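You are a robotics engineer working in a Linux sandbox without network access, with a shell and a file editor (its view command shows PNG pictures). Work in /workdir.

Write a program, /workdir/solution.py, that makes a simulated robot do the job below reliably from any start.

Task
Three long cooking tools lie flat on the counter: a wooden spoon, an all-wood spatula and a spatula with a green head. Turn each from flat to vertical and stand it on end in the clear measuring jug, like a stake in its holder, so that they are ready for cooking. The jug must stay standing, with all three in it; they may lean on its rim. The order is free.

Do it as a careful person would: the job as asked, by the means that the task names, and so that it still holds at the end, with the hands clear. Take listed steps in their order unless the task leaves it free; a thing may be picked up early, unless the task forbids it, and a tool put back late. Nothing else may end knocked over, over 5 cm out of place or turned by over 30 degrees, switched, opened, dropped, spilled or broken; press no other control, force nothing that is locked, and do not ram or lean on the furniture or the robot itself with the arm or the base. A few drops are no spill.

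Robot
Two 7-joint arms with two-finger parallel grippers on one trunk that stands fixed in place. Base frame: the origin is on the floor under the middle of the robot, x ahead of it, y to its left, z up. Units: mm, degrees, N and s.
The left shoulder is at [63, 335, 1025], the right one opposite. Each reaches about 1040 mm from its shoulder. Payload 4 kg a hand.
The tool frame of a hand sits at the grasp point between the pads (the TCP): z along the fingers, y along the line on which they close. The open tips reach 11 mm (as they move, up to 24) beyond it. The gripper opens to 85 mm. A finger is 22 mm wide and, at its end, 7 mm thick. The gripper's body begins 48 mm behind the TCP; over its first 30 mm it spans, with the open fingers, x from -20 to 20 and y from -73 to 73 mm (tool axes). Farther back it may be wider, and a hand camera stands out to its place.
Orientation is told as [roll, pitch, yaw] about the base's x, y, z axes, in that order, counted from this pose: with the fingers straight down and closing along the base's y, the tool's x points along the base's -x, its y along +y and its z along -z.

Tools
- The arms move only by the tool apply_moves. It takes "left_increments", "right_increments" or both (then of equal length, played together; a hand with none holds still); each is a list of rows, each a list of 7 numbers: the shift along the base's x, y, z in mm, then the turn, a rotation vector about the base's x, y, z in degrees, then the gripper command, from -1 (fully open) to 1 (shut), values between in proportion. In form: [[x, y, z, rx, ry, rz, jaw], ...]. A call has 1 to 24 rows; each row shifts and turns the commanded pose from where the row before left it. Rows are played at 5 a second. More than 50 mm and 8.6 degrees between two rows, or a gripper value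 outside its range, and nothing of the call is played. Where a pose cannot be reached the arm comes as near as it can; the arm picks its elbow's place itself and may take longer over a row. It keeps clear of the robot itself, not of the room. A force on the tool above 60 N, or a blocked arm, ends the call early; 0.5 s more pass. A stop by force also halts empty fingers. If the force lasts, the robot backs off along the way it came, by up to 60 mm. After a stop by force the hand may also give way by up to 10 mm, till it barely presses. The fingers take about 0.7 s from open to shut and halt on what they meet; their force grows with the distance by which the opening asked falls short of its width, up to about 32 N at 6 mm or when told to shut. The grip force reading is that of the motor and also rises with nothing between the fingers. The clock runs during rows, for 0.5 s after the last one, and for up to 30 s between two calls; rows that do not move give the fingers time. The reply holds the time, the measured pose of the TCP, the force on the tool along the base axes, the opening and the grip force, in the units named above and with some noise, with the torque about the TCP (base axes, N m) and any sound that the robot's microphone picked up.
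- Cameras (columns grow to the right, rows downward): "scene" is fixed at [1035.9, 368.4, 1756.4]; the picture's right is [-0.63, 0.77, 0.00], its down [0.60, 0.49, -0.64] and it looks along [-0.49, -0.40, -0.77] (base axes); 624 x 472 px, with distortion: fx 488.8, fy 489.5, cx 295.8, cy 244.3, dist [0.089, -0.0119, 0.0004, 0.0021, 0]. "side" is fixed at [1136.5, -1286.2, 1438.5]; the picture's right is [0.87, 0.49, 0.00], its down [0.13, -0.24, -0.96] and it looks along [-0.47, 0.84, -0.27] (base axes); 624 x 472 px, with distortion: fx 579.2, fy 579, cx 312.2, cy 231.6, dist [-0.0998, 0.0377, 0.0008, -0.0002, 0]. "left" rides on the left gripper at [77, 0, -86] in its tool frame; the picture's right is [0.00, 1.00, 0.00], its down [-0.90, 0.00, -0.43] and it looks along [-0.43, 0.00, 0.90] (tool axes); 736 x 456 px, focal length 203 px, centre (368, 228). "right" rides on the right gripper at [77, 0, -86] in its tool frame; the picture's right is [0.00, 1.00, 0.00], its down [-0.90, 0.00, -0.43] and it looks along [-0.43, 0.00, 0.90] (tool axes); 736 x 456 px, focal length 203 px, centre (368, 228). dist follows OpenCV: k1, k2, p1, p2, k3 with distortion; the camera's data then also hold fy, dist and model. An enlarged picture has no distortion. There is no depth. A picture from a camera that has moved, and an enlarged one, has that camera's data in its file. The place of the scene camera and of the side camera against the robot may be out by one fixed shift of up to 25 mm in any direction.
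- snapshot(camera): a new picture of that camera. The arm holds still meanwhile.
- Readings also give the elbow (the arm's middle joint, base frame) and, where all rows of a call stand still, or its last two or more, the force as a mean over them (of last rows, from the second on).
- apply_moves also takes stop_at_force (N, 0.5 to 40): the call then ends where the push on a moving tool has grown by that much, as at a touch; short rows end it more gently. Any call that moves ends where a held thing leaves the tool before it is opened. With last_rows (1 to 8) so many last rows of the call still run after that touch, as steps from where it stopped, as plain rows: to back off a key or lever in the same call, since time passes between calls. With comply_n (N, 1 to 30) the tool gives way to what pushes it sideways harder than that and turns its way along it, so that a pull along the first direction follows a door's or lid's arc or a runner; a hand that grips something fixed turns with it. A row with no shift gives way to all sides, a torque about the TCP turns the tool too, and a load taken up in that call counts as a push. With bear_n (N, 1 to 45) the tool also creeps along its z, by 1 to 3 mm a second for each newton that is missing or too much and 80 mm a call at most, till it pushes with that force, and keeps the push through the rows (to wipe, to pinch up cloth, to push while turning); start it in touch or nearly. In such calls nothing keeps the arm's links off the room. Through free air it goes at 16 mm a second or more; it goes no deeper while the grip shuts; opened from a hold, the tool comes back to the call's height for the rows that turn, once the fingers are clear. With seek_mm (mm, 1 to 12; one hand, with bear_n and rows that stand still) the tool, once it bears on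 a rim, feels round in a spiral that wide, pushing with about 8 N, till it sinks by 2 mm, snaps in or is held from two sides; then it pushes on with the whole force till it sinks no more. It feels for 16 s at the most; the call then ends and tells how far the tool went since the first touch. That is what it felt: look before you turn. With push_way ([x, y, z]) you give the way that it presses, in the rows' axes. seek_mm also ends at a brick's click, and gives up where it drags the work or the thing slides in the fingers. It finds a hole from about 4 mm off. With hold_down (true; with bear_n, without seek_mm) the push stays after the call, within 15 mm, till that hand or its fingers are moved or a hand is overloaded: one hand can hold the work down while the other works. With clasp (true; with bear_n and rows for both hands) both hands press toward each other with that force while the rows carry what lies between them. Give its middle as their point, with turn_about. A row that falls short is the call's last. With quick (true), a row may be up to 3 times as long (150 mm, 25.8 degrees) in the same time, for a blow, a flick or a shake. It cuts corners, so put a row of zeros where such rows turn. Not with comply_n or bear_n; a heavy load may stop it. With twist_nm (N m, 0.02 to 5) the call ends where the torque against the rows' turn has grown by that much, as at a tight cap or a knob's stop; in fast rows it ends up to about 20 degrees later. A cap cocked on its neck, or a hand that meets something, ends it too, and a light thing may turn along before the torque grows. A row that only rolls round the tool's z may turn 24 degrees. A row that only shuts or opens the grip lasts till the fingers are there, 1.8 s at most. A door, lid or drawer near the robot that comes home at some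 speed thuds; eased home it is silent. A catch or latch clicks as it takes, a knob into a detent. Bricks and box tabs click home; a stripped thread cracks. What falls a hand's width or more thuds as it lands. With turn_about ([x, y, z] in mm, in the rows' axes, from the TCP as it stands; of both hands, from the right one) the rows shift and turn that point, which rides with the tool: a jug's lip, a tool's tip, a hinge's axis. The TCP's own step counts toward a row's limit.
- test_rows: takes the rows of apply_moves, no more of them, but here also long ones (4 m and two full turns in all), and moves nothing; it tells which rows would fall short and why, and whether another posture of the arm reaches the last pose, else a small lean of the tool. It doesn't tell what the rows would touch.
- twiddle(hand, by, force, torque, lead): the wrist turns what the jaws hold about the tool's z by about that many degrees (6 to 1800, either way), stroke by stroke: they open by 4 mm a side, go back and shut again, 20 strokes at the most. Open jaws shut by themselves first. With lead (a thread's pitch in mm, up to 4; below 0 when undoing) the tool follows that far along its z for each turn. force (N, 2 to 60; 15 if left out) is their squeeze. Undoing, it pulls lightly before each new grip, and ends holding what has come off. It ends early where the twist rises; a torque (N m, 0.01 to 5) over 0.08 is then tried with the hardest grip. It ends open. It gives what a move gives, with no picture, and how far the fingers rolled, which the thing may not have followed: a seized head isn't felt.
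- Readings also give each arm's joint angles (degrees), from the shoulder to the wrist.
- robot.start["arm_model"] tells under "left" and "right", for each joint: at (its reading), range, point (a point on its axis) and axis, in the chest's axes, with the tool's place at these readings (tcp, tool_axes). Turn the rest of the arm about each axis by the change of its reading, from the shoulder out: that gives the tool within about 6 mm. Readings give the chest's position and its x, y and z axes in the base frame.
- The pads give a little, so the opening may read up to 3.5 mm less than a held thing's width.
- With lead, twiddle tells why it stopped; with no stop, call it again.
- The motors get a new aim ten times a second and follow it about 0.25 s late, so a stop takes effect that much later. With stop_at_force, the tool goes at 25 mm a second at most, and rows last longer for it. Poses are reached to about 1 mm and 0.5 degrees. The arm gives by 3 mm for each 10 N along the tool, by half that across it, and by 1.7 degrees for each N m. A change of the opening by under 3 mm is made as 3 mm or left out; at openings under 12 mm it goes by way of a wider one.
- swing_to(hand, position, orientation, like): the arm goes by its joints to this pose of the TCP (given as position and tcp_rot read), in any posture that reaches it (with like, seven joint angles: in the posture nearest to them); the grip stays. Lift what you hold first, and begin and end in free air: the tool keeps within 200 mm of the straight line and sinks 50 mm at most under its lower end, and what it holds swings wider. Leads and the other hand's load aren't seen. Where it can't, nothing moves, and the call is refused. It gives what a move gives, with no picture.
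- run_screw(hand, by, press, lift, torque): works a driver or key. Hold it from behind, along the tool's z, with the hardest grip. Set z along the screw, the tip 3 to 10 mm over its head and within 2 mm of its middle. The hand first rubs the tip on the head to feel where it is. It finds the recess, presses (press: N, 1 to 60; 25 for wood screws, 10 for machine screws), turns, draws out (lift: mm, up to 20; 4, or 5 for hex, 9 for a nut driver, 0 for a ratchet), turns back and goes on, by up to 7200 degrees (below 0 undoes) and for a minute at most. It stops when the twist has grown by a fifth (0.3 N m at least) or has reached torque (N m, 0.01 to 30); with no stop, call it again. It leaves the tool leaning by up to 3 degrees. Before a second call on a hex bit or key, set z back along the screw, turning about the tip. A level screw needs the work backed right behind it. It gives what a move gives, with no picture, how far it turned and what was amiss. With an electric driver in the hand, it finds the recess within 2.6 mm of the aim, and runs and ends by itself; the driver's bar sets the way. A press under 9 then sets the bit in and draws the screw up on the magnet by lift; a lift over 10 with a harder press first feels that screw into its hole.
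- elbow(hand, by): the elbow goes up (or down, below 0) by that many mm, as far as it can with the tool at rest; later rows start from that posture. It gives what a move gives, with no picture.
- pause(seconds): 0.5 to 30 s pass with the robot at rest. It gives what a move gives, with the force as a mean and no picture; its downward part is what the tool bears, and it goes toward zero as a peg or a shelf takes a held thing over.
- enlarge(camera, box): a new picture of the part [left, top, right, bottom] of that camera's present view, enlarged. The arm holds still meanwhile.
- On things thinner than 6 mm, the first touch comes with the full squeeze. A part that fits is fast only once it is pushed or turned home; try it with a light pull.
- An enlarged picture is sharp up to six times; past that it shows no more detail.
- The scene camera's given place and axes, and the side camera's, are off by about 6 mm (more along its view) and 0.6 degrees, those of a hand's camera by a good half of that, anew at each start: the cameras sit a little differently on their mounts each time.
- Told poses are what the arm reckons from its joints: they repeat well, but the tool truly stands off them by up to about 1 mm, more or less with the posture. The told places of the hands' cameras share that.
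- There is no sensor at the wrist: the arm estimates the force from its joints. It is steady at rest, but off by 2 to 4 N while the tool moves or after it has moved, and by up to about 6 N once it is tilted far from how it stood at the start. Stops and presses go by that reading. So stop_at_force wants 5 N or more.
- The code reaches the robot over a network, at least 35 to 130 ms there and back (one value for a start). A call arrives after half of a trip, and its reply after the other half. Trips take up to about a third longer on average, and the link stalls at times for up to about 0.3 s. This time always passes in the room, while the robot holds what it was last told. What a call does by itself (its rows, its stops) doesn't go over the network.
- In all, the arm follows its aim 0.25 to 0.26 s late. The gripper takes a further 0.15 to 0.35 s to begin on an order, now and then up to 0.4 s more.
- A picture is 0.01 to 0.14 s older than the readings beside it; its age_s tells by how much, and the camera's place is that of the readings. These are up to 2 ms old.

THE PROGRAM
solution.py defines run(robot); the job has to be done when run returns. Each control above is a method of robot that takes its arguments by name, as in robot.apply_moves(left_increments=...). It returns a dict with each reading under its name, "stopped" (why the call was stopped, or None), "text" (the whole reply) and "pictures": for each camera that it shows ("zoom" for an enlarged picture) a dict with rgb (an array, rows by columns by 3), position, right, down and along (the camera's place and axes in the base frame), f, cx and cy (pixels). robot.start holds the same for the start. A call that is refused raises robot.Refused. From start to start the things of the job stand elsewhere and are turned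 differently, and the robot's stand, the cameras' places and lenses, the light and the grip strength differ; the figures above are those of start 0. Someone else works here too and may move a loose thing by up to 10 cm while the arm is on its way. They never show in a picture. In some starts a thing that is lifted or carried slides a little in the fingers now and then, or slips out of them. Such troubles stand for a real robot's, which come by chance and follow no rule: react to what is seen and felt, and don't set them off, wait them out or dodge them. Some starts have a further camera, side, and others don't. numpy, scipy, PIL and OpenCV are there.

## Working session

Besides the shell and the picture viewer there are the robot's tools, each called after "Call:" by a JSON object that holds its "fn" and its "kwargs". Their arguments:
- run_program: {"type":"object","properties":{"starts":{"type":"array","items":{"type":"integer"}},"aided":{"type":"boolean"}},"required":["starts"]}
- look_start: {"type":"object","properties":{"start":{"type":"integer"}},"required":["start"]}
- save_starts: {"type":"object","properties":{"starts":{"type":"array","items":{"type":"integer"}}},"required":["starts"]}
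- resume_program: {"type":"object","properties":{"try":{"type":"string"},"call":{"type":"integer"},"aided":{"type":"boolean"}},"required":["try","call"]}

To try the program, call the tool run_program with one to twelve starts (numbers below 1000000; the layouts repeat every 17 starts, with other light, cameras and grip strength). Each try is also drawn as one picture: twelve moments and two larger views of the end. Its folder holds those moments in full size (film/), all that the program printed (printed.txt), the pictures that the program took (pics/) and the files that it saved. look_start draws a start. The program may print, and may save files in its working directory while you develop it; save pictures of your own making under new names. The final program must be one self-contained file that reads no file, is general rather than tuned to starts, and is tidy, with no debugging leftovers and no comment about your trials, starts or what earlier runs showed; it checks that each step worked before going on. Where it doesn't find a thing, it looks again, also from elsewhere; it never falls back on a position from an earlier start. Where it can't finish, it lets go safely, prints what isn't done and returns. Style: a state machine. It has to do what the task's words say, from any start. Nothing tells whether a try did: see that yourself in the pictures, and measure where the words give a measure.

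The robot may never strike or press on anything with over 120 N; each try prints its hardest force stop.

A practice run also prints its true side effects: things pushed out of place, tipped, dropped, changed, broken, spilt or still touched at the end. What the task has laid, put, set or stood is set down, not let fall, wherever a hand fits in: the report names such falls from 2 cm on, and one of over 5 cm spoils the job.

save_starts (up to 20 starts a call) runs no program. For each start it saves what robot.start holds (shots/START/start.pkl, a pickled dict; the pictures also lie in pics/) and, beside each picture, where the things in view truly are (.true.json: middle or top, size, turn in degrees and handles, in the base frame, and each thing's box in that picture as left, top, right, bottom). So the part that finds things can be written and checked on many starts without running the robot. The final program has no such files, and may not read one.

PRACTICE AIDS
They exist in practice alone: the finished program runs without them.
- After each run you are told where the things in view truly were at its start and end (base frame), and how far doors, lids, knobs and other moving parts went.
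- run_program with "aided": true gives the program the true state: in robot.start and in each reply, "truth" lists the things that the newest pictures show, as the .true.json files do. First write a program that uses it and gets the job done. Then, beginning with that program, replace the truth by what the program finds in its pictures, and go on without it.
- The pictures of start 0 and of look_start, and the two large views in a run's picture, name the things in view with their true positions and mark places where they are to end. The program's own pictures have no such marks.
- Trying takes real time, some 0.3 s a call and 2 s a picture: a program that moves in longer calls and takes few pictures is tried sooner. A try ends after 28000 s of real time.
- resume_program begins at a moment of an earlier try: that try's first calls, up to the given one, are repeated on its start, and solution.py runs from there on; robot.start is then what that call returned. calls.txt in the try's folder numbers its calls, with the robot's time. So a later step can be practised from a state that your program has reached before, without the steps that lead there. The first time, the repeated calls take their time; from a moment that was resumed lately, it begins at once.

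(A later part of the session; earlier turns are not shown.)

```bash
cd /workdir; cat src/f_machine.py
```

```text
# --------------------------------------------------------------------------- the state machine

LOOKOUTS = (                # for each hand: the place of its lens, its azimuth and its pitch
    {"left": ((500, 170, 1370), -5, 65), "right": ((500, -150, 1370), 5, 65)},
    {"left": ((520, 380, 1360), -45, 50), "right": ((520, -330, 1360), 45, 50)},
    {"left": ((400, 120, 1310), 0, 42), "right": ((400, -200, 1310), 0, 42)},
)
MOST_SETBACKS, MOST_TRIES = 12, 18
TOUCH, BUMP = 6.0, 10.0     # N


class Machine:
    """Each state is a method that does one step, checks it and returns the next state.

    survey -> choose -> approach -> grasp -> carry -> aim -> insert -> release -> choose ... -> survey -> report

    A tool that lies the wrong way round goes from carry to lay_down first. A setback leads by
    recover, and by lay_down if a tool is still held, to a new survey; too many lead to give_up.
    """

    def __init__(self, robot):
        self.body, self.room, self.job = Body(robot), Room(), None
        self.setbacks = self.tries = 0

    def run(self):
        state = self.survey
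        while state:
            try:
                state = state()
            except Setback as setback:
                print(f"Setback in {state.__name__}: {setback}")
                self.setbacks += 1
                state = self.recover if self.setbacks <= MOST_SETBACKS else self.give_up

    # The states.

    def survey(self):
        """Take the hands clear and find the jug and the tools, from other places too if one is missing."""
        room, self.job = self.room, None
        flat, upright, region = {}, {}, np.vstack([WORKTOP, room.tool_spheres(room.stood)[:, :3]])
        for lookout in LOOKOUTS:
            self.go_to_lookout(lookout)
            views = [self.body.look(side, region) for side in SIDES]
            jug = self.jug_in(views, WORKTOP)
            if jug is None:
                continue
            room.put_jug(jug)
            flat, upright = max((flat, upright), find_tools(views, jug, room.standing()),
                                key=lambda found: sum(map(len, found)))
            if len(flat) + len(upright) == len(TOOLS):
                break
        if not flat and not upright:
            raise Setback("the jug or the tools were not found")
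        room.put_tools(flat, upright)
        return self.choose if flat else self.report

    def choose(self):
        """Decide on the next tool, the hand and the hold for it, and its place in the jug."""
        self.job = None
        if not self.room.waiting():
            return self.survey
        self.tries += 1
        if self.tries > MOST_TRIES:
            return self.give_up
        self.room.mark_out()
        self.job = next_job(self.room, self.body.arms)
        return self.approach

    def approach(self):
        """Post the other hand where it can watch, and bring the open hand over the tool."""
        body, room, job = self.body, self.room, self.job
        arm, watcher = body.arms[job.side], OTHER[job.side]
        goal = shifted(job.goal, room.jug.centre if job.into_jug else 0)
        hover = self.posture_over(job.hand_for(room.poses[job.tool]), HOVER)
        over = self.posture_over(job.hand_for(goal), RISE if job.into_jug else HOVER, hover)
        low = arm.settle(over[None], job.hand_for(goal)[None])[0][0]
        job.stage = stage_for(room, arm, job, over) if job.into_jug else over
        busy = arm.body(np.array([hover, (hover + job.stage) / 2, job.stage, over, low]), PICK_OPENING, job.load)
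        staged = arm.forward(job.stage[None])[0][0] @ job.grip
        targets = carry_points(np.array([staged, goal, shifted(goal, UP * RISE)]), 0.7 * job.tool.ends).reshape(-1, 3)
        screens = busy[2:4, FINGER_SPHERES:-len(job.load)].reshape(-1, 4)
        self.travel(watcher, post_for(room, body.arms[watcher], body.posture(watcher), targets,
                                      azimuth_of(goal[:3, 2]), np.vstack([*busy, body.spheres(job.side)]), screens))
        body.set_jaws(job.side, 2 * job.tool.section(job.tool.holds[0])[0] + 21)
        self.travel(job.side, hover)
        return self.grasp

    def grasp(self):
        """Sink the fingers round the handle till they feel the worktop, look once more, and shut."""
        body, room, job = self.body, self.room, self.job
        if self.see_lying() > 25:
            return self.choose
        hold = job.hand_for(room.poses[job.tool])
        aside = hold[:3, 1] * np.sign(hold[1, 1])
        for offset in (0, 7, -7):
            if self.feel_worktop(shifted(hold, offset * aside)) < 4:
                break
        if self.see_lying() > 8:
            body.move_by(job.side, UP * HOVER)
            return self.choose
        job.bed = body.pose(job.side)
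        grip = np.linalg.inv(job.bed) @ room.poses[job.tool]
        job.grip = squared(grip) if job.into_jug else grip
        body.set_jaws(job.side, 0)
        width = body.opening(job.side)
        if not 7 < width < 22:
            body.set_jaws(job.side, PICK_OPENING)
            raise Setback(f"the fingers shut to {width:.0f} mm, which is no handle")
        return self.carry

    def carry(self):
        """Lift the tool and take it to the jug, turning it head down on the way, or to its new bed."""
        job = self.job
        self.draw_out()
        self.body.move_by(job.side, UP * HOVER, stride=15)
        self.travel(job.side, job.stage, job.load)
        if job.into_jug:
            return self.aim
        job.bed = job.hand_for(job.goal)
        self.room.turned.append(job.tool)
        return self.lay_down

    def aim(self):
        """See how the tool hangs in the fingers and where the jug is, and bring the one over the other."""
        body, room, job = self.body, self.room, self.job
        self.see_hanging()
        self.jug_has_moved()
        slots = slots_for(job.tool, room.jug)
        apart = length(carry_points(slots, job.tool.ends) - carry_points(job.goal, job.tool.ends))[:, 1]
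        costs = slot_costs(room, body.arms[job.side], job.tool, job.grip)
        costs += apart / 25 + length(turn_between(slots, job.goal)) / 30
        if np.isinf(costs.min()):
            raise Setback("no way into the jug with this hold")
        job.goal = slots[costs.argmin()]
        self.travel(job.side, self.posture_over(self.hand_at(0), RISE, body.posture(job.side)), job.load)
        return self.insert

    def insert(self):
        """Lower the tool into the jug, looking on the way, till it stands on the floor."""
        body, job = self.body, self.job
        for height in (RISE - 70, 25):
            self.see_hanging()
            if self.jug_has_moved():
                self.lift_clear()
                return self.aim
            body.slide(job.side, self.hand_at(self.foot_height()), stride=8)
            if body.slide(job.side, self.hand_at(height), feel=BUMP):
                self.room.blocked.append(place(job.goal))
                raise Setback("the tool met something on its way down")
        if not body.slide(job.side, self.hand_at(-30), stride=2.5, feel=TOUCH):
            raise Setback("the tool did not meet the floor of the jug")
        return self.release

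    def release(self):
        """Let go, draw back, and see that the tool stands in the jug, and those before it still do."""
        body, room, job = self.body, self.room, self.job
        room.poses[job.tool] = shifted(job.goal, room.jug.centre)
        room.stood.append(job.tool)
        self.let_go()
        self.jug_has_moved()
        views = [body.look(side, room.jug.box(310)) for side in SIDES]
        upright = find_standing(views, room.jug, room.standing(), STILL_THERE)
        room.poses.update(upright)
        for tool in room.stood:
            if tool not in upright:
                raise Setback(f"the {tool.name} is not seen standing")
        return self.choose

    def lay_down(self):
        """Set the held tool flat on the worktop and let go."""
        body, job = self.body, self.job
        droop = max(0, COUNTER - place(job.bed @ job.grip)[2])
        self.travel(job.side, self.posture_over(job.bed, HOVER + droop, body.posture(job.side)), job.load)
        body.slide(job.side, shifted(job.bed, UP * 15), stride=15)
        body.slide(job.side, shifted(job.bed, UP * -14), stride=2.5, feel=TOUCH)
        self.let_go()
        return self.survey

    def recover(self):
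        """Get the working hand out of whatever it is in, and avoid the hold that failed."""
        job = self.job
        if job is None:
            return self.survey
        self.room.failed.append(job)
        with suppress(Setback):
            if self.body.holds(job.side):
                self.lift_clear()
            else:
                self.let_go()
        return self.lay_down if self.body.holds(job.side) else self.survey

    def give_up(self):
        """Set down a tool that is still held, in its bed or else right below, and take the hands away."""
        body, job = self.body, self.job
        for step in (self.lift_clear, self.lay_down, self.sink_to_touch):
            if job and body.holds(job.side):
                with suppress(Setback):
                    step()
        with suppress(Setback):
            if job:
                self.let_go()
            self.go_to_lookout(LOOKOUTS[0])
        return self.report

    def report(self):
        missing = [tool.name for tool in TOOLS if tool not in self.room.stood or tool in self.room.unsure]
        print("Not seen standing in the jug: " + ", ".join(missing) if missing else "All three tools stand in the jug.")

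    # Moving.

    def travel(self, side, goal, load=None):
        body, room = self.body, self.room
        others = np.vstack([body.spheres(OTHER[side]), room.tool_spheres(room.stood)])
        body.follow(side, route(room, body.arms[side], body.posture(side), goal, body.opening(side), others, load))

    def go_to_lookout(self, lookout):
        """Bring both hands to a lookout, first the one that is farther across the middle."""
        body, room = self.body, self.room
        for side in sorted(SIDES, key=lambda s: place(body.pose(s))[1] * np.sign(body.arms[s].shoulder[1])):
            hand = looking(*(np.array([value], float) for value in lookout[side]))
            (posture,), (cost,) = reach(room, body.arms[side], hand, 0, room.tool_spheres(room.stood))
            if np.isfinite(cost):
                self.travel(side, posture)

    def posture_over(self, hand, rise, near=None):
        """A posture that holds the working hand this far over a pose, like the posture near if that can be."""
        room = self.room
        for like in (near, None):
            (posture,), (cost,) = reach(room, self.body.arms[self.job.side], hand[None], rise,
                                        room.tool_spheres(room.stood), like)
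            if np.isfinite(cost):
                return posture
        raise Setback("the hand cannot get there")

    def hand_at(self, height):
        """The pose of the hand that holds the tool this high over its slot."""
        return self.job.hand_for(shifted(self.job.goal, self.room.jug.centre + UP * height))

    def foot_height(self):
        return place(self.body.pose(self.job.side) @ self.job.grip)[2] - JUG_FLOOR

    def feel_worktop(self, hold):
        """Sink the open fingers till they touch and ease off; tell how far over the hold they then are."""
        body, side = self.body, self.job.side
        body.slide(side, shifted(hold, UP * 40))
        if (body.slide(side, shifted(hold, UP * 20), feel=BUMP)
                or body.slide(side, shifted(hold, UP * -16), stride=2.5, feel=TOUCH)):
            body.move_by(side, UP * (2 - 10 * abs(hold[2, 1])))
        else:
            body.slide(side, hold)
        return place(body.pose(side))[2] - place(hold)[2]

    def draw_out(self):
        """Slide the held tool aside if the jug is in the way of lifting it."""
        room, job = self.room, self.job
        shifts = np.vstack([np.zeros(3), *(out * heading(np.arange(0, 360, 30)) for out in (15, 30, 45, 60))])
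        gaps = room.clear_above(job.tool, shifted(room.poses[job.tool], shifts), room.stood)
        best = (5 * tightness(gaps, 8) + length(shifts) / 60).argmin()
        if best:
            self.body.move_by(job.side, shifts[best] + 2 * UP, stride=8)

    def lift_clear(self):
        """Lift the held tool out of the jug, or off the worktop."""
        upright = (self.body.pose(self.job.side) @ self.job.grip)[2, 0] > 0.8
        self.body.move_by(self.job.side, UP * max(0, (RISE if upright else HOVER) - self.foot_height()))

    def sink_to_touch(self):
        side = self.job.side
        self.body.move_by(side, UP * (COUNTER - place(self.body.pose(side))[2]), feel=TOUCH)

    def let_go(self):
        """Open the working hand and take it off the handle: upward at the worktop, backward at the jug."""
        body, side = self.body, self.job.side
        body.set_jaws(side, PICK_OPENING)
        hand = body.pose(side)
        if place(hand)[2] < COUNTER + HOVER:
            body.move_by(side, UP * HOVER)
        elif length((place(hand) - self.room.jug.centre)[:2]) < 2 * JUG_RIM_RADIUS:
            body.move_by(side, np.maximum(-75 * hand[:3, 2], (-75, -75, 0)), stride=15)

    # Looking.

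    def see_lying(self):
        """Look at the job's tool from the working hand; tell how far its handle is from where it was."""
        tool, before = self.job.tool, self.room.poses[self.job.tool]
        view = self.body.look(self.job.side, carry_points(before, grid((-30, tool.size + 40), (-60, 60), (0,))))
        pose, quality = refit_lying(tool, view, before, 105)
        if quality < GLIMPSED:
            raise Setback(f"the {tool.name} is not where it was")
        self.room.poses[tool] = pose
        handle = np.outer((tool.neck, tool.holds[0]), (1, 0, 0))
        return length((carry_points(np.linalg.inv(before) @ pose, handle) - handle) / (3, 1, 1)).max()

    def see_hanging(self):
        """Look at the held tool from the watching hand and note how it sits in the fingers."""
        body, job = self.body, self.job
        hand = body.pose(job.side)
        near = carry_points(hand @ job.grip, grid((-30, job.tool.size + 20), (-40, 40), (-70, 70)))
        grip = find_held(job.tool, body.look(OTHER[job.side], near), hand, job.grip)
        if grip is None:
            raise Setback(f"the {job.tool.name} is not seen in the hand")
        job.grip = grip

    def jug_in(self, views, region):
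        """The jug as these views show it behind the tools, or None; where it has not moved it has not turned."""
        room, job = self.room, self.job
        for view in views:
            view.blot(room.tool_spheres(room.stood) + (0, 0, 0, 2), view.haze)
            if job and self.body.holds(job.side):
                view.blot(spheres_at(self.body.pose(job.side), job.load) + (0, 0, 0, 2), view.haze)
        jug = find_jug(views, region, room.jug)
        if jug and room.jug and length(jug.centre - room.jug.centre) < SAME_PLACE:
            jug.handle = room.jug.handle
        return jug

    def jug_has_moved(self):
        """Look at the jug from the watching hand. Of a slight shift only the part across the view is sure."""
        known = self.room.jug
        region = known.centre + grid((-125, 125), (-125, 125), (0,))
        view = self.body.look(OTHER[self.job.side], np.vstack([region, known.box(160)]))
        jug = self.jug_in([view], region)
        if jug is None:
            raise Setback("the jug is not where it was")
        shift, across = jug.centre - known.centre, unit(np.cross(UP, known.centre - place(view.pose)))
        if length(shift) < SAME_PLACE:
            jug.centre = known.centre + 0.5 * (shift @ across) * across
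        self.room.put_jug(jug)
        return length(shift) >= SAME_PLACE


def run(robot):
    warnings.filterwarnings("ignore", "Gimbal lock")
    Machine(robot).run()
```

```bash
cd /workdir; cat src/a_geometry.py src/b_arms.py; cat tp4.py t14.py
```

```text
"""Stand three cooking tools on end in a clear measuring jug.

Each tool is taken by the end of its handle, turned head down, lowered to the floor of the jug
and leant on the rim. One hand works while the camera of the other watches. Lengths are in mm,
angles in degrees, and a pose is a 4 x 4 matrix in the base frame.
"""
import itertools
import warnings
from contextlib import suppress
from dataclasses import dataclass
from functools import partial

import cv2
import numpy as np
from scipy.spatial.distance import cdist
from scipy.spatial.transform import Rotation


class Setback(Exception):
    """A step did not work out; the state machine recovers and looks afresh."""


# ------------------------------------------------------------------------------------ geometry

UP = np.array([0.0, 0.0, 1.0])
FINGERS_DOWN = np.diag([-1.0, 1.0, -1.0])


def heading(azimuth):
    a = np.radians(azimuth)
    return np.stack([np.cos(a), np.sin(a), np.zeros_like(a)], axis=-1)


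def azimuth_of(v):
    return np.degrees(np.arctan2(v[..., 1], v[..., 0]))


def wrap(angle):
    return (angle + 180.0) % 360.0 - 180.0


def length(v):
    return np.linalg.norm(v, axis=-1)


def unit(v):
    return v / (length(v)[..., None] + 1e-9)


def turn(rotvec):
    return Rotation.from_rotvec(rotvec, degrees=True).as_matrix()


def turn_between(a, b):
    """The rotation vector that turns pose a into pose b."""
    relative = b[..., :3, :3] @ np.swapaxes(a[..., :3, :3], -1, -2)
    return Rotation.from_matrix(relative).as_rotvec(degrees=True)


def pose_of(axes, origin):
    origin = np.asarray(origin, float)
    pose = np.zeros(np.broadcast_shapes(axes.shape[:-2], origin.shape[:-1]) + (4, 4))
    pose[..., :3, :3], pose[..., :3, 3], pose[..., 3, 3] = axes, origin, 1.0
    return pose


def axes_from(x, z):
    x, z = np.broadcast_arrays(x, z)
    return np.stack([x, np.cross(z, x), z], axis=-1)


def place(pose):
    return pose[..., :3, 3]


def shifted(pose, by):
    return pose_of(pose[..., :3, :3], place(pose) + by)


def carry_points(pose, points):
    return points @ np.swapaxes(pose[..., :3, :3], -1, -2) + place(pose)[..., None, :]


def grid(*values):
    return np.array(list(itertools.product(*values)), float)


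def rings(radii, spacing):
    """Level points round the origin, at these radii and about this far apart."""
    return np.vstack([r * heading(np.linspace(0, 360, int(2 * np.pi * r / spacing) + 1, False)) for r in radii])


def spheres_at(pose, spheres):
    """Spheres (rows of x, y, z, radius) that are fixed to a pose, in the base frame."""
    centres = carry_points(pose, spheres[:, :3])
    return np.concatenate([centres, np.broadcast_to(spheres[:, 3:], centres.shape[:-1] + (1,))], -1)


def gap_between(spheres, others):
    """For each sphere, how far it stays from the nearest of the others."""
    flat = spheres.reshape(-1, 4)
    gap = (cdist(flat[:, :3], others[:, :3]) - others[:, 3]).min(axis=1, initial=1e3) - flat[:, 3]
    return gap.reshape(spheres.shape[:-1])


# -------------------------------------------------------------------------------------- things

COUNTER = 915.0            # nominal worktop height; the fingers feel for it at each pick
HANDLE_HEIGHT = 6.0        # of the axis of a lying tool over the worktop
JUG_FLOOR, JUG_RIM = COUNTER + 4.0, COUNTER + 145.0
JUG_DEPTH = JUG_RIM - JUG_FLOOR
JUG_BASE_RADIUS, JUG_RIM_RADIUS, JUG_WALL = 50.0, 59.0, 2.0


@dataclass(frozen=True)
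class Tool:
    """A tool's frame sits at the tip of its head: x up the handle, y across the head."""
    name: str
    outline: tuple         # rows of: distance from the tip, half width, half thickness
    green_to: float        # the head is green up to this distance from the tip
    flat_end: bool         # it stands on an edge, so it can lean only towards a face
    holds: tuple           # where to take the handle, best first
    neck: float            # where to take it for passing it to the other hand

    @property
    def size(self):
        return self.outline[-1][0]

    @property
    def ends(self):
        return np.array([(0, 0, 0), (self.size, 0, 0)], float)

    def section(self, s):
        at, width, thickness = np.array(self.outline).T
        return np.interp(s, at, width), np.interp(s, at, thickness)

    @property
    def spheres(self):
        s = np.linspace(6, self.size - 6, 17)
        width, thickness = self.section(s)
        radius = np.maximum(thickness, np.minimum(width, 9) * 0.8)
        return np.array([(x, y, 0, r) for x, w, r in zip(s, width, radius)
                         for y in (np.linspace(r - w, w - r, 4) if w > 10 else [0])])


TOOLS = (
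    Tool("green spatula", ((0, 13, 2), (4, 23, 2), (9, 25.5, 2.5), (74, 25.5, 5), (101, 13, 6), (103, 8.5, 5.5),
                           (250, 9.5, 5.5), (261, 9, 5), (267, 4, 3)), 102, True, (232, 215), 125),
    Tool("wooden spatula", ((0, 20, 1.5), (6, 28, 1.5), (46, 28, 3), (54, 24, 3.5), (72, 7, 5.5), (80, 5.8, 5.5),
                            (256, 6.7, 5.5), (281, 10, 5.5), (291, 9, 5), (297, 4, 3)), 0, True, (243, 220), 110),
    Tool("wooden spoon", ((0, 6, 2), (5, 13, 4), (12, 18.5, 6), (22, 22, 7), (42, 24.5, 8), (60, 22, 7),
                          (73, 16.5, 6.5), (86, 6, 6), (292, 6.5, 6), (299, 3, 3)), 0, False, (250, 222), 112),
)


@dataclass
class Jug:
    centre: np.ndarray     # of its floor
    handle: float          # azimuth of its handle; the spout is opposite

    @property
    def spheres(self):
        """The handle and the spout, which stand out from the round body."""
        parts = [(out, 0, up, 16) for out, up in ((72, 118), (92, 112), (94, 88), (94, 64), (94, 42))]
        parts.append((-58, 0, 130, 16))
        return spheres_at(pose_of(turn(UP * self.handle), self.centre), np.array(parts, float))

    def box(self, height):
        """Points round the jug and what stands in it up to this height."""
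        return self.centre + np.vstack([95 * heading(np.arange(0, 360, 45)) + UP * z for z in (0, height)])


def spout(azimuth):
    """How far the rim of the jug bulges out at these azimuths from its handle."""
    return 12 * np.maximum(0, 1 - np.abs(wrap(azimuth - 180)) / 26)


def lying(tip, azimuth):
    """The pose of a flat tool whose handle points along this azimuth."""
    return pose_of(axes_from(heading(azimuth), -UP), tip)


def standing(foot, facing, lean):
    """The pose of a tool on end, a face towards an azimuth, tipped over by a rotation vector."""
    return pose_of(turn(lean) @ axes_from(UP, heading(facing)), foot)


def squared(grip):
    """A tool's pose in the hand once the pads have centred it and lined it up."""
    along = unit(grip[:3, 0] * (1, 0, 1))
    across = np.sign(grip[1, 1]) * np.array([0.0, 1.0, 0.0])
    return pose_of(axes_from(along, np.cross(along, across)), place(grip) * (1, 0, 1))


# ---------------------------------------------------------------------------------------- arms

SIDES = ("left", "right")
OTHER = {"left": "right", "right": "left"}
JAW_OPEN = 85.0
FINGER_REACH, FINGER_HALF_WIDTH = 24.0, 11.0
FINGER_SPHERES = 6
LENS = np.array([77.0, 0.0, -86.0])
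HEAD_POST = np.array([(0, 0, z, 60 if z < 1450 else 110) for z in range(800, 1600, 60)], float)


def hand_spheres(opening):
    """The hand in its own frame, the spheres of the fingers first."""
    half = opening / 2
    paired = [(0, half + 3, 14, 10), (0, half + 6, -4, 12), (0, half + 14, -25, 15),
              (0, 35 + 0.6 * half, -47, 17), (0, 52 + 0.25 * half, -68, 17), (0, 20, -68, 23),
              (81, 8, -98, 22), (57, 25, -152, 26)]
    single = [(-42, 0, -101, 27), (52, 0, -112, 14), (0, 0, -112, 42), (0, 0, -150, 42),
              (0, 0, -190, 43), (0, 0, -230, 44), (0, 0, -270, 48)]
    return np.array([(x, s * y, z, r) for x, y, z, r in paired for s in (1, -1)] + single, float)


class Arm:
    """The kinematics of one arm. Postures are rows of seven joint angles."""

    def __init__(self, start, side):
        self.side, model = side, start["arm_model"][side]
        chest, chest_axes = np.array(start["chest position"]), np.array(start["chest axes"])
        self.at, self.limits = np.array(model["at"]), np.array(model["range"])
        self.points = np.array(model["point"]) @ chest_axes + chest
        self.axes = unit(np.array(model["axis"]) @ chest_axes)
        self.cross = np.array([np.cross(np.eye(3), axis) for axis in self.axes])
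        tool_axes = Rotation.from_matrix((np.array(model["tool_axes"]) @ chest_axes).T).as_matrix()
        self.tcp = pose_of(tool_axes, np.array(model["tcp"]) @ chest_axes + chest)
        self.shoulder = np.append(self.points[0, :2], self.points[1, 2])
        self.upper, self.fore, self.hand = length(np.diff(
            [self.shoulder, self.points[3], self.points[5], place(self.tcp)], axis=0))
        self.sense = np.sign(self.axes[0, 2])

    def forward(self, postures):
        """The hand's pose, and the point and the axis of each joint."""
        change = np.radians(postures - self.at)[:, :, None, None]
        turns = np.eye(3) + np.sin(change) * self.cross + (1 - np.cos(change)) * (self.cross @ self.cross)
        points, axes = np.empty((2, len(postures), 7, 3))
        rotation, shift = np.eye(3), np.zeros(3)
        for j in range(7):
            points[:, j], axes[:, j] = rotation @ self.points[j] + shift, rotation @ self.axes[j]
            rotation = rotation @ turns[:, j]
            shift = points[:, j] - rotation @ self.points[j]
        return pose_of(rotation, shift) @ self.tcp, points, axes

    def settle(self, postures, goals, rounds=5):
        """Move postures to the goal poses by the least joint motion; tell which got there."""
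        for _ in range(rounds):
            now, points, axes = self.forward(postures)
            error = np.hstack([(place(goals) - place(now)) / 300, np.radians(turn_between(now, goals))])
            columns = np.concatenate([np.cross(axes, place(now)[:, None] - points) / 300, axes], axis=2)
            normal = np.swapaxes(columns, 1, 2) @ columns + 3e-4 * np.eye(6)
            step = (columns @ np.linalg.solve(normal, error[..., None]))[..., 0]
            postures = postures + np.degrees(step / np.maximum(1, np.abs(step).max(1, keepdims=True) / 0.4))
        return postures, length(error) < 0.005

    def strain(self, postures):
        """How awkward postures are; infinite where a joint is all but at its end."""
        room = np.minimum(postures - self.limits[:, 0], self.limits[:, 1] - postures)
        cost = ((np.maximum(0, 1 - room / (60, 30, 60, 30, 30, 22, 25))) ** 2).sum(axis=-1) * 3
        cost += (postures[..., 2] / 70) ** 2 + (postures[..., 4] / 170) ** 2
        cost += np.maximum(0, 1 - np.abs(postures[..., 5]) / 20)
        return np.where((room > (5, 5, 5, 10, 6, 5, 6)).all(axis=-1), cost, np.inf)

    def postures_for(self, goals):
        """Elbow-up postures for each goal, with their strain: five elbow places, two wrist sides."""
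        twists = np.radians([0, 25, -25, 50, -50])
        goals = np.repeat(goals, len(twists), axis=0)
        twist = np.resize(twists, len(goals))
        wrist = place(goals) - self.hand * goals[:, :3, 2] - self.shoulder
        bend = np.arccos(np.clip((length(wrist) ** 2 - self.upper ** 2 - self.fore ** 2)
                                 / (2 * self.upper * self.fore), -1, 1))
        ahead, aside = self.fore * np.sin(bend) * (np.cos(twist), np.sin(twist))
        out = np.sqrt(np.maximum(length(wrist[:, :2]) ** 2 - aside ** 2, 1))
        swing = np.arctan2(wrist[:, 1], wrist[:, 0]) - np.arctan2(aside, out)
        stoop = np.arctan2(out, wrist[:, 2]) - np.arctan2(ahead, self.upper + self.fore * np.cos(bend))
        postures = np.zeros((len(goals), 7))
        postures[:, :4] = np.degrees([self.sense * swing, stoop, -self.sense * twist, bend]).T
        straight, _, axes = self.forward(postures)
        basis = axes_from(np.cross(axes[:, 5], axes[:, 4]), axes[:, 4])
        rest = np.swapaxes(basis, 1, 2) @ turn(turn_between(straight, goals)) @ basis
        postures[:, 4:] = Rotation.from_matrix(rest).as_euler("ZYZ", degrees=True)
        postures[:, 6] *= np.sign((axes[:, 6] * axes[:, 4]).sum(axis=1))
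        flipped = postures * (1, 1, 1, 1, 1, -1, 1) + (0, 0, 0, 0, 180, 0, 180)
        postures, reached = self.settle(np.stack([postures, flipped], axis=1).reshape(-1, 7),
                                        np.repeat(goals, 2, axis=0))
        postures = wrap(postures).reshape(-1, 2 * len(twists), 7)
        return postures, np.where(reached.reshape(postures.shape[:2]), self.strain(postures), np.inf)

    def body(self, postures, opening, load=None):
        """Spheres that cover the hand, then the arm, then the load (spheres in the hand's frame)."""
        pose, points, _ = self.forward(postures)
        parts = [spheres_at(pose, hand_spheres(opening))]
        for a, b, radius in ((3, 5, 52.0), (1, 3, 58.0)):
            centres = np.linspace(points[:, a], points[:, b], 7, axis=1)[:, 1:]
            parts.append(np.concatenate([centres, np.full(centres.shape[:2] + (1,), radius)], axis=2))
        if load is not None:
            parts.append(spheres_at(pose, load))
        return np.concatenate(parts, axis=1)
from tp import *
bad=[b for f in sys.argv[1:] for b in pickle.load(open(f,'rb'))] if len(sys.argv)>1 else [(n,None,[]) for n in range(17)]
for n,poses,stood in bad:
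    room,arms,d=layout(n)
    if poses: room.poses={BYNAME[k]:p for k,p in poses.items()}; room.stood=[BYNAME[k] for k in stood]
    g=[round(float(room.clear_above(t,room.poses[t][None],[])[0])) for t in room.waiting()]
    t0=time.time(); log=[]; ok=finish(room,arms,log); print('==',n,ok,round(time.time()-t0),g,[(j.tool.name[:10],j.side[0],round(float(j.cost),1))+((round(azimuth_of(j.goal[:3,0])),) if j.into_jug else (round(np.linalg.inv(j.grip)[0,3]),round(np.degrees(np.arctan2(-j.grip[2,0],j.grip[0,0]))),round(azimuth_of(j.goal[:3,0])))) for j in log])
from tp import *
import vlib
def show(log): return [(j.tool.name[:10],j.side[0],round(float(j.cost),1))+((round(azimuth_of(j.goal[:3,0])),) if j.into_jug else (round(np.linalg.inv(j.grip)[0,3]),round(np.degrees(np.arctan2(-j.grip[2,0],j.grip[0,0]))),round(azimuth_of(j.goal[:3,0])),(place(j.goal)+j.tool.neck*j.goal[:3,0])[:2].round().tolist())) for j in log]
room,arms,d=layout(13)
for t,az in ((TOOLS[2],-45),(TOOLS[1],-135)):
    w=min((j for j in ways_in(room,arms,t,False).values() if abs(wrap(azimuth_of(j.goal[:3,0])-az))<3),key=lambda j:j.cost)
    room.poses[t]=shifted(w.goal,room.jug.centre); room.stood.append(t)
log=[]; finish(room,arms,log); print(show(log))
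room,arms,d=layout(13)
w=ways_in(room,arms,TOOLS[2],False); print(sorted({(round(azimuth_of(j.goal[:3,0])),j.side[0]) for j in w.values() if j.cost<3}))
```

```bash
cd /workdir; cat src/c_vision.py src/e_body.py
```

```text
# -------------------------------------------------------------------------------------- vision
#
# A thing is found by trying poses for it: its outline is projected into a picture, and the
# colour just within the outline is compared with the colour just beyond it.

WORKTOP = grid((420, 1000), (-380, 420), (COUNTER,))    # the region that is searched
PALM = 0.53                # focal lengths under the middle of a hand's picture, where its own palm begins
SAME_PLACE = 18.0          # two sightings of the jug that differ by less may be the cameras' error
JUG_SEEN, LYING_SEEN, GLIMPSED, STILL_THERE = 0.32, 0.2, 0.1, 0.02      # the least matches that count


def camera_pose(picture):
    return pose_of(np.column_stack([picture[axis] for axis in ("right", "down", "along")]), picture["position"])


def project(picture, pose, points):
    """The pixels at which a camera with this picture's lens, at this pose, sees points."""
    seen = (points - place(pose)) @ pose[:3, :3]
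    pixels = picture["f"] * seen[..., :2] / np.maximum(seen[..., 2:], 1) + (picture["cx"], picture["cy"])
    return pixels.astype(np.float32)


def log_colours(picture):
    return np.log(cv2.GaussianBlur(picture["rgb"].astype(np.float32), (0, 0), 0.8) + 8)


def lens_offset(picture, hand):
    """How far a hand's lens truly sits to the right of its told place, by the symmetry of the fingers."""
    ys = np.arange(-100, 100.1, 0.5)
    faces = carry_points(hand, grid((14,), ys, range(-40, 12))).reshape(len(ys), -1, 3)
    colours = cv2.remap(log_colours(picture), project(picture, camera_pose(picture), faces), None, cv2.INTER_LINEAR)
    edges = np.tanh((colours[2:] - colours[:-2]) / 0.15)
    return min(range(-48, 49), key=lambda shift: (np.roll(edges, shift, axis=0) * edges[::-1]).sum()) / 4


class View:
    """A hand's picture as two maps: redness marks wood and the green head, haze marks clear plastic."""

    def __init__(self, picture, offset, arms):
        self.picture, self.pose = picture, shifted(camera_pose(picture), offset * np.array(picture["right"]))
        colours = log_colours(picture)
        colours[max(0, int(picture["cy"] + PALM * picture["f"])):] = np.nan
        red, green, blue = cv2.split(colours)
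        self.redness, self.haze = red - green, blue - 0.5 * red - 0.9 * green
        self.blot(arms * (1, 1, 1, 0.8), self.redness, self.haze)

    def blot(self, spheres, *layers):
        """Blank out what spheres cover."""
        depths = (spheres[:, :3] - place(self.pose)) @ self.pose[:3, 2]
        for pixel, depth, radius in zip(project(self.picture, self.pose, spheres[:, :3]), depths, spheres[:, 3]):
            for layer in layers if depth > radius else ():
                cv2.circle(layer, pixel.astype(int).tolist(), int(self.picture["f"] * radius / depth), np.nan, -1)

    def read(self, layer, points):
        """A map's values at a table of points; NaN where they are not seen."""
        return cv2.remap(layer, project(self.picture, self.pose, points), None, cv2.INTER_LINEAR, borderValue=np.nan)

    def contrast(self, layer, poses, within, beyond):
        return self.read(layer, carry_points(poses, within)) - self.read(layer, carry_points(poses, beyond))

    def eye_in(self, poses):
        return (place(self.pose) - place(poses))[:, None] @ poses[:, :3, :3]


def tool_match(tool, view, poses, slack):
    """The evidence for a tool at each pose: clear edges count for it, missing ones against, hidden ones not."""
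    s = np.linspace(4, tool.size - 4, 40)
    section = np.column_stack([0 * s, *tool.section(s)])
    across = unit(np.cross(view.eye_in(poses), (1, 0, 0)))
    half = length(section * across)[..., None]
    edge, axis = section ** 2 * across / half, np.outer(s, (1, 0, 0))
    ends = np.vstack([np.linspace((at, -width, 0), (at, width, 0), 7)
                      for at, width, _ in (tool.outline[0], tool.outline[-1])])
    inward = np.outer(np.repeat((1, -1), 7), (slack, 0, 0)) + 0 * across
    within, beyond = (np.hstack([axis + side, axis - side, ends + end]) for side, end in
                      ((edge * np.maximum(1 - slack / half, 0), inward), (edge + slack * across, -inward)))
    usual = np.where(within[0, :, 0] < tool.green_to, -0.2, 0.12)
    return np.nansum(np.tanh(view.contrast(view.redness, poses, within, beyond) / usual) - 0.25, axis=1) / len(usual)


def jug_edges(eye):
    """A jug's edges as seen from eyes in its frame: their points, the way along and the way into the plastic."""
    azimuth = np.arange(0, 360, 10.0)
    rim = (JUG_RIM_RADIUS + spout(azimuth))[:, None] * heading(azimuth) + UP * JUG_DEPTH
    base = (JUG_BASE_RADIUS - 3) * heading(azimuth) - UP * 3
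    bar = np.array([(68, 0, 128), (76, 0, 128), (84, 0, 127), (92, 0, 122),
                    *np.linspace((96, 0, 112), (94, 0, 38), 10)])
    edges = [(rim, np.gradient(rim, axis=0), base - rim), (base, np.gradient(base, axis=0), rim - base)]
    flare = (JUG_RIM_RADIUS - JUG_BASE_RADIUS) / JUG_DEPTH
    grazing = np.degrees(np.arccos(np.minimum((JUG_BASE_RADIUS + flare * eye[..., 2]) / length(eye[..., :2]), 1)))
    for side in (1, -1):
        out = heading(azimuth_of(eye) + side * grazing)
        wall, aside = UP + flare * out, side * unit(np.cross(bar - eye, np.gradient(bar, axis=0)))
        edges += [(JUG_BASE_RADIUS * out + np.linspace(8, 125, 18)[:, None] * wall, wall, -out),
                  (bar + 8 * aside, np.gradient(bar, axis=0), -aside)]
    return [np.hstack(parts) for parts in zip(*(np.broadcast_arrays(eye, *edge)[1:] for edge in edges))]


def jug_match(view, poses, slack):
    """How well a view shows a jug at each pose: the haze steps up across its edges and stays even along them."""
    eye = view.eye_in(poses)
    points, along, into = jug_edges(eye)
    across = unit(np.cross(points - eye, along))
    across *= np.sign((across * into).sum(axis=-1, keepdims=True))
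    step, drift = (view.contrast(view.haze, poses, points + slack * way, points - slack * way)
                   for way in (across, unit(np.cross(points - eye, across))))
    crispness = np.tanh(step / (0.04 + 3 * np.abs(drift)))
    return np.nansum(crispness, axis=1) / np.maximum(np.isfinite(crispness).sum(axis=1), 90)


def changes(x=(0,), y=(0,), z=(0,), roll=(0,), pitch=(0,), yaw=(0,)):
    return grid(x, y, z, roll, pitch, yaw)


def varied(pose, by, pivot=0.0):
    """A pose, shifted and turned in its own frame by each row of changes, about a point on its x axis."""
    axes, pivot = turn(by[:, 3:]), np.array([pivot, 0, 0])
    return pose @ pose_of(axes, by[:, :3] + pivot - axes @ pivot)


def matches(match, poses, slack):
    return np.concatenate([match(part, slack) for part in np.array_split(poses, len(poses) // 1000 + 1)])


def fit(match, guesses, pivot=0.0, **steps):
    """Improve ever fewer of the guessed poses by ever smaller steps; the best one and how well it matches."""
    moves = changes(**{name: (0, -step, step) for name, step in steps.items()})
    quality = matches(match, guesses, 6.0)
    for scale, effort in ((1, 4000), (1, 1000), (1, 300), (0.5, 100), (0.5, 0), (0.25, 0), (0.25, 0)):
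        kept = guesses[np.argsort(-quality)[:effort // len(moves) + 1]]
        guesses = varied(kept[:, None], scale * moves, pivot).reshape(-1, 4, 4)
        quality = matches(match, guesses, 1.2 + 2 * scale)
    return guesses[quality.argmax()], quality.max()


def table_over(region, step, height):
    (x0, y0, _), (x1, y1, _) = region.min(axis=0), region.max(axis=0)
    xs = np.arange(x0, x1, step)
    return grid(xs, np.arange(y0, y1, step), (height,)).reshape(len(xs), -1, 3)


def find_jug(views, region, known):
    """The jug, somewhere in a region, with a slight preference for how it was known to stand; or None."""
    def favour(centres):
        return 0.1 * (length(centres - known.centre) < SAME_PLACE) if known else 0

    table, turns = table_over(region, 5, JUG_FLOOR), changes(yaw=range(0, 360, 3))
    places = pose_of(np.eye(3), table.reshape(-1, 3))
    votes = favour(table) + sum(cv2.dilate(matches(partial(jug_match, view), places, 4.0).reshape(len(table), -1),
                                           np.ones((3, 3))) for view in views)
    guesses = varied(places[votes.argmax()], changes(range(-10, 11, 5), range(-10, 11, 5), yaw=range(0, 360, 45)))
    centres, votes = [], 0.04 * np.cos(np.radians(turns[:, 5] - known.handle)) if known else 0
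    for view in views:
        centre = place(fit(partial(jug_match, view), guesses, x=2, y=2)[0])
        quality = jug_match(view, varied(pose_of(np.eye(3), centre), turns), 2.0)
        if quality.max() + favour(centre) > JUG_SEEN:
            centres.append(centre)
            votes = votes + quality
    return Jug(np.mean(centres, axis=0), turns[votes.argmax(), 5]) if centres else None


def fit_lying(tool, view, guesses):
    return fit(partial(tool_match, tool, view), guesses, 0.6 * tool.size, x=4, y=3, yaw=1.2)


def refit_lying(tool, view, near, along):
    """The best pose for a lying tool close to a known one, or up to so far along its line, and its match."""
    return fit_lying(tool, view, varied(near, changes(range(-along, along + 1, 7), range(-20, 21, 4),
                                                      yaw=range(-9, 10, 3)), 0.7 * tool.size))


def search_lying(tool, views):
    """A tool's best place with its handle on any thin strip of wood: its pose and its match in each view."""
    table, azimuths, found = table_over(WORKTOP, 6, COUNTER + HANDLE_HEIGHT), np.arange(0, 360, 5.0), []
    for view in views:
        redness = view.read(view.redness, table)
        strips = cv2.morphologyEx(np.nan_to_num(redness, nan=1.0), cv2.MORPH_TOPHAT, np.ones((5, 5)))
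        seeds = table.reshape(-1, 1, 3)[np.argsort(-strips * np.isfinite(redness), axis=None)[:300]]
        guesses = lying(seeds - 0.65 * tool.size * heading(azimuths), azimuths).reshape(-1, 4, 4)
        best = fit_lying(tool, view, guesses)
        found.append([best if other is view else refit_lying(tool, other, best[0], 21) for other in views])
    poses, qualities = zip(*max(found, key=lambda fits: sum(quality for _, quality in fits)))
    return poses, np.array(qualities)


def fit_standing(tool, views, jug, near):
    """The best pose for a tool on the floor of the jug, if possible close to the pose near, and its match."""
    feet, tops = rings((0, 14, 27, 39), 14)[:, None, None], rings((38, 50, 61), 8)[:, None] + UP * JUG_DEPTH
    along = unit(tops - feet)
    faces = unit(np.cross(along, heading(azimuth_of(along) + (30, 90, 150))))
    guesses = pose_of(axes_from(along, faces), jug.centre + feet).reshape(-1, 4, 4)
    if near is not None:
        nudges = changes(y=(-6, 0, 6), z=(-6, 0, 6), pitch=(-3, 0, 3), yaw=(-3, 0, 3))
        guesses = np.concatenate([guesses, varied(near, nudges, 0.4 * tool.size)])

    def match(poses, slack):
        foot, top = place(poses) - jug.centre, place(poses) + JUG_DEPTH * poses[:, :3, 0] - jug.centre
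        astray = np.maximum(length(foot) - 40, 0) + np.maximum(length(top[:, :2]) - JUG_RIM_RADIUS, 0)
        if near is not None:
            moved = length(carry_points(poses, tool.ends) - carry_points(near, tool.ends)).mean(axis=1)
            astray += 8 * np.tanh(moved / 20)
        return np.mean([tool_match(tool, view, poses, slack + 1) for view in views], axis=0) - astray / 100

    return fit(match, guesses, 0.4 * tool.size, y=3, z=3, roll=12, pitch=1.5, yaw=1.5)


def account_for(tool, views, poses):
    """Blank a tool that has been found out of the views, so that no other is taken for it."""
    for view, pose in zip(views, poses):
        view.blot(spheres_at(pose, tool.spheres) + (0, 0, 0, 4), view.redness)


def find_standing(views, jug, sought, least):
    """The poses of the sought tools that are seen in the jug. Each is sought near its given pose or None."""
    sought, upright = dict(sought), {}
    while sought:
        fits = {tool: fit_standing(tool, views, jug, near) for tool, near in sought.items()}
        tool = max(fits, key=lambda candidate: fits[candidate][1])
        if fits[tool][1] < least:
            break
        upright[tool] = fits[tool][0]
        account_for(tool, views, [upright[tool]] * len(views))
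        del sought[tool]
    return upright


def find_held(tool, view, hand, grip):
    """A tool's pose in a hand, given how it was held before: it may swivel and slide between the pads. Or None."""
    def match(poses, slack):
        return tool_match(tool, view, poses, slack) - length(turn_between(hand @ grip, poses)) / 400

    pads = -grip[0, 3] / grip[0, 0]
    guesses = varied(hand @ grip, changes(x=range(-24, 19, 6), z=range(-8, 9, 4), pitch=range(-46, 47, 2)), pads)
    pose, quality = fit(match, guesses, pads, x=3, z=2, pitch=0.8)
    seen = np.linalg.inv(hand) @ pose
    camera_error = (place(seen) - place(grip) - pads * grip[:3, 0]) @ seen[:3, 2]
    return shifted(seen, -camera_error * seen[:3, 2]) if quality > GLIMPSED else None


def find_tools(views, jug, stood):
    """The poses of the tools that lie on the worktop and of those that stand in the jug, as far as they are seen."""
    flat, upright = {}, find_standing(views, jug, stood, STILL_THERE)
    found = {tool: search_lying(tool, views) for tool in TOOLS if tool not in upright}
    while found:
        tool = max(found, key=lambda candidate: found[candidate][1].sum())
        poses, qualities = found.pop(tool)
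        if qualities.max() > LYING_SEEN and qualities.min() > -0.02:
            flat[tool] = poses[qualities.argmax()]
            account_for(tool, views, poses)
            found = {other: search_lying(other, views) for other in found}
    missing = [tool for tool in TOOLS if tool not in {**flat, **upright}]
    return flat, {**upright, **find_standing(views, jug, dict.fromkeys(missing), GLIMPSED)}


# ----------------------------------------------------------------------------------- the robot

class Body:
    """The robot and its latest readings. A move that is refused or cut short raises Setback."""

    def __init__(self, robot):
        self.robot, self.readings = robot, dict(robot.start)
        self.arms = {side: Arm(robot.start, side) for side in SIDES}
        self.asked = dict.fromkeys(SIDES, JAW_OPEN)
        pictures = robot.start["pictures"]
        self.mounts = {side: np.linalg.inv(self.pose(side)) @ camera_pose(pictures[side]) for side in SIDES}
        self.lens_offsets = {side: lens_offset(pictures[side], self.pose(side)) for side in SIDES}

    def pose(self, side):
        axes = Rotation.from_euler("xyz", self.readings[side + "_tcp_rot"], degrees=True).as_matrix()
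        return pose_of(axes @ FINGERS_DOWN, self.readings[side + "_position"])

    def posture(self, side):
        return np.array(self.readings[side + "_joint angles"])

    def opening(self, side):
        return self.readings[side + "_gripper_width"]

    def holds(self, side):
        return self.asked[side] == 0 and self.opening(side) > 4

    def spheres(self, side):
        return self.arms[side].body(self.posture(side)[None], self.opening(side))[0]

    def order(self, control, **arguments):
        try:
            reply = getattr(self.robot, control)(**arguments)
        except self.robot.Refused as refusal:
            raise Setback(f"{control} was refused: {refusal}") from refusal
        self.readings.update(reply)
        return reply

    def play(self, side, steps, feel=None):
        """Play rows; tell whether they ended at a touch, which is allowed only with feel (N)."""
        held, jaw = self.holds(side), 1 - 2 * self.asked[side] / JAW_OPEN
        rows = [[*map(float, step), jaw] for step in steps]
        for first in range(0, len(rows), 24):
            stopped = self.order("apply_moves", **{side + "_increments": rows[first:first + 24]},
                                 **({"stop_at_force": feel} if feel else {}))["stopped"]
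            if held and not self.holds(side):
                raise Setback("the tool slipped out of the fingers")
            if stopped and not (feel and "as much as was asked" in stopped):
                raise Setback(stopped)
            if stopped:
                return True
        return False

    def slide(self, side, goal, stride=25.0, feel=None):
        """Move the hand in a straight line, by stride a row; tell whether it stopped at a touch."""
        now = self.pose(side)
        change = np.append(place(goal) - place(now), turn_between(now, goal))
        count = int(max(length(change[:3]) / stride, length(change[3:]) / 5)) + 1
        touched = self.play(side, [change / count] * count, feel)
        held_up = length(place(goal) - place(self.pose(side))) > 6
        if held_up and not feel:
            raise Setback("the hand fell short of its goal")
        return touched or held_up

    def move_by(self, side, shift, stride=25.0, feel=None):
        return self.slide(side, shifted(self.pose(side), shift), stride, feel)

    def set_jaws(self, side, opening):
        if opening != self.asked[side]:
            self.asked[side] = opening
            self.order("apply_moves", **{side + "_increments": [[0, 0, 0, 0, 0, 0, 1 - 2 * opening / JAW_OPEN]]})

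    def swing(self, side, posture, halvings=3):
        """Swing the arm by its joints to a posture; in halves, where the robot will not do it in one."""
        held, pose = self.holds(side), self.arms[side].forward(posture[None])[0][0]
        angles = Rotation.from_matrix(pose[:3, :3] @ FINGERS_DOWN).as_euler("xyz", degrees=True)
        try:
            stopped = self.order("swing_to", hand=side, position=place(pose).tolist(),
                                 orientation=angles.tolist(), like=posture.tolist())["stopped"]
        except Setback:
            if not halvings:
                raise
            self.swing(side, (self.posture(side) + posture) / 2, halvings - 1)
            return self.swing(side, posture, halvings - 1)
        if held and not self.holds(side):
            raise Setback("the tool slipped out of the fingers")
        if stopped or length(place(pose) - place(self.pose(side))) > 10:
            raise Setback(stopped or "the arm fell short of its goal")

    def follow(self, side, postures):
        """Go through postures in legs short enough for the arm to keep to their line."""
        for end in postures:
            legs = int(np.abs((end - self.posture(side)) * (1, 1, 1, 1, 1, 1.6, 0.8)).max() / 50) + 1
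            for posture in np.linspace(self.posture(side), end, legs + 1)[1:]:
                self.swing(side, posture)

    def look(self, side, at):
        """A view through a hand's camera, enlarged so as just to hold the given points."""
        whole = self.robot.start["pictures"][side]
        pixels, size = project(whole, self.pose(side) @ self.mounts[side], at), whole["rgb"].shape[1::-1]
        low = np.clip(pixels.min(axis=0) - 8, 0, np.subtract(size, 80))
        box = np.append(low, np.clip(pixels.max(axis=0) + 8, low + 80, size))
        picture = self.order("enlarge", camera=side, box=box.astype(int).tolist())["pictures"]["zoom"]
        return View(picture, self.lens_offsets[side], np.vstack([self.spheres(arm) for arm in SIDES]))
```

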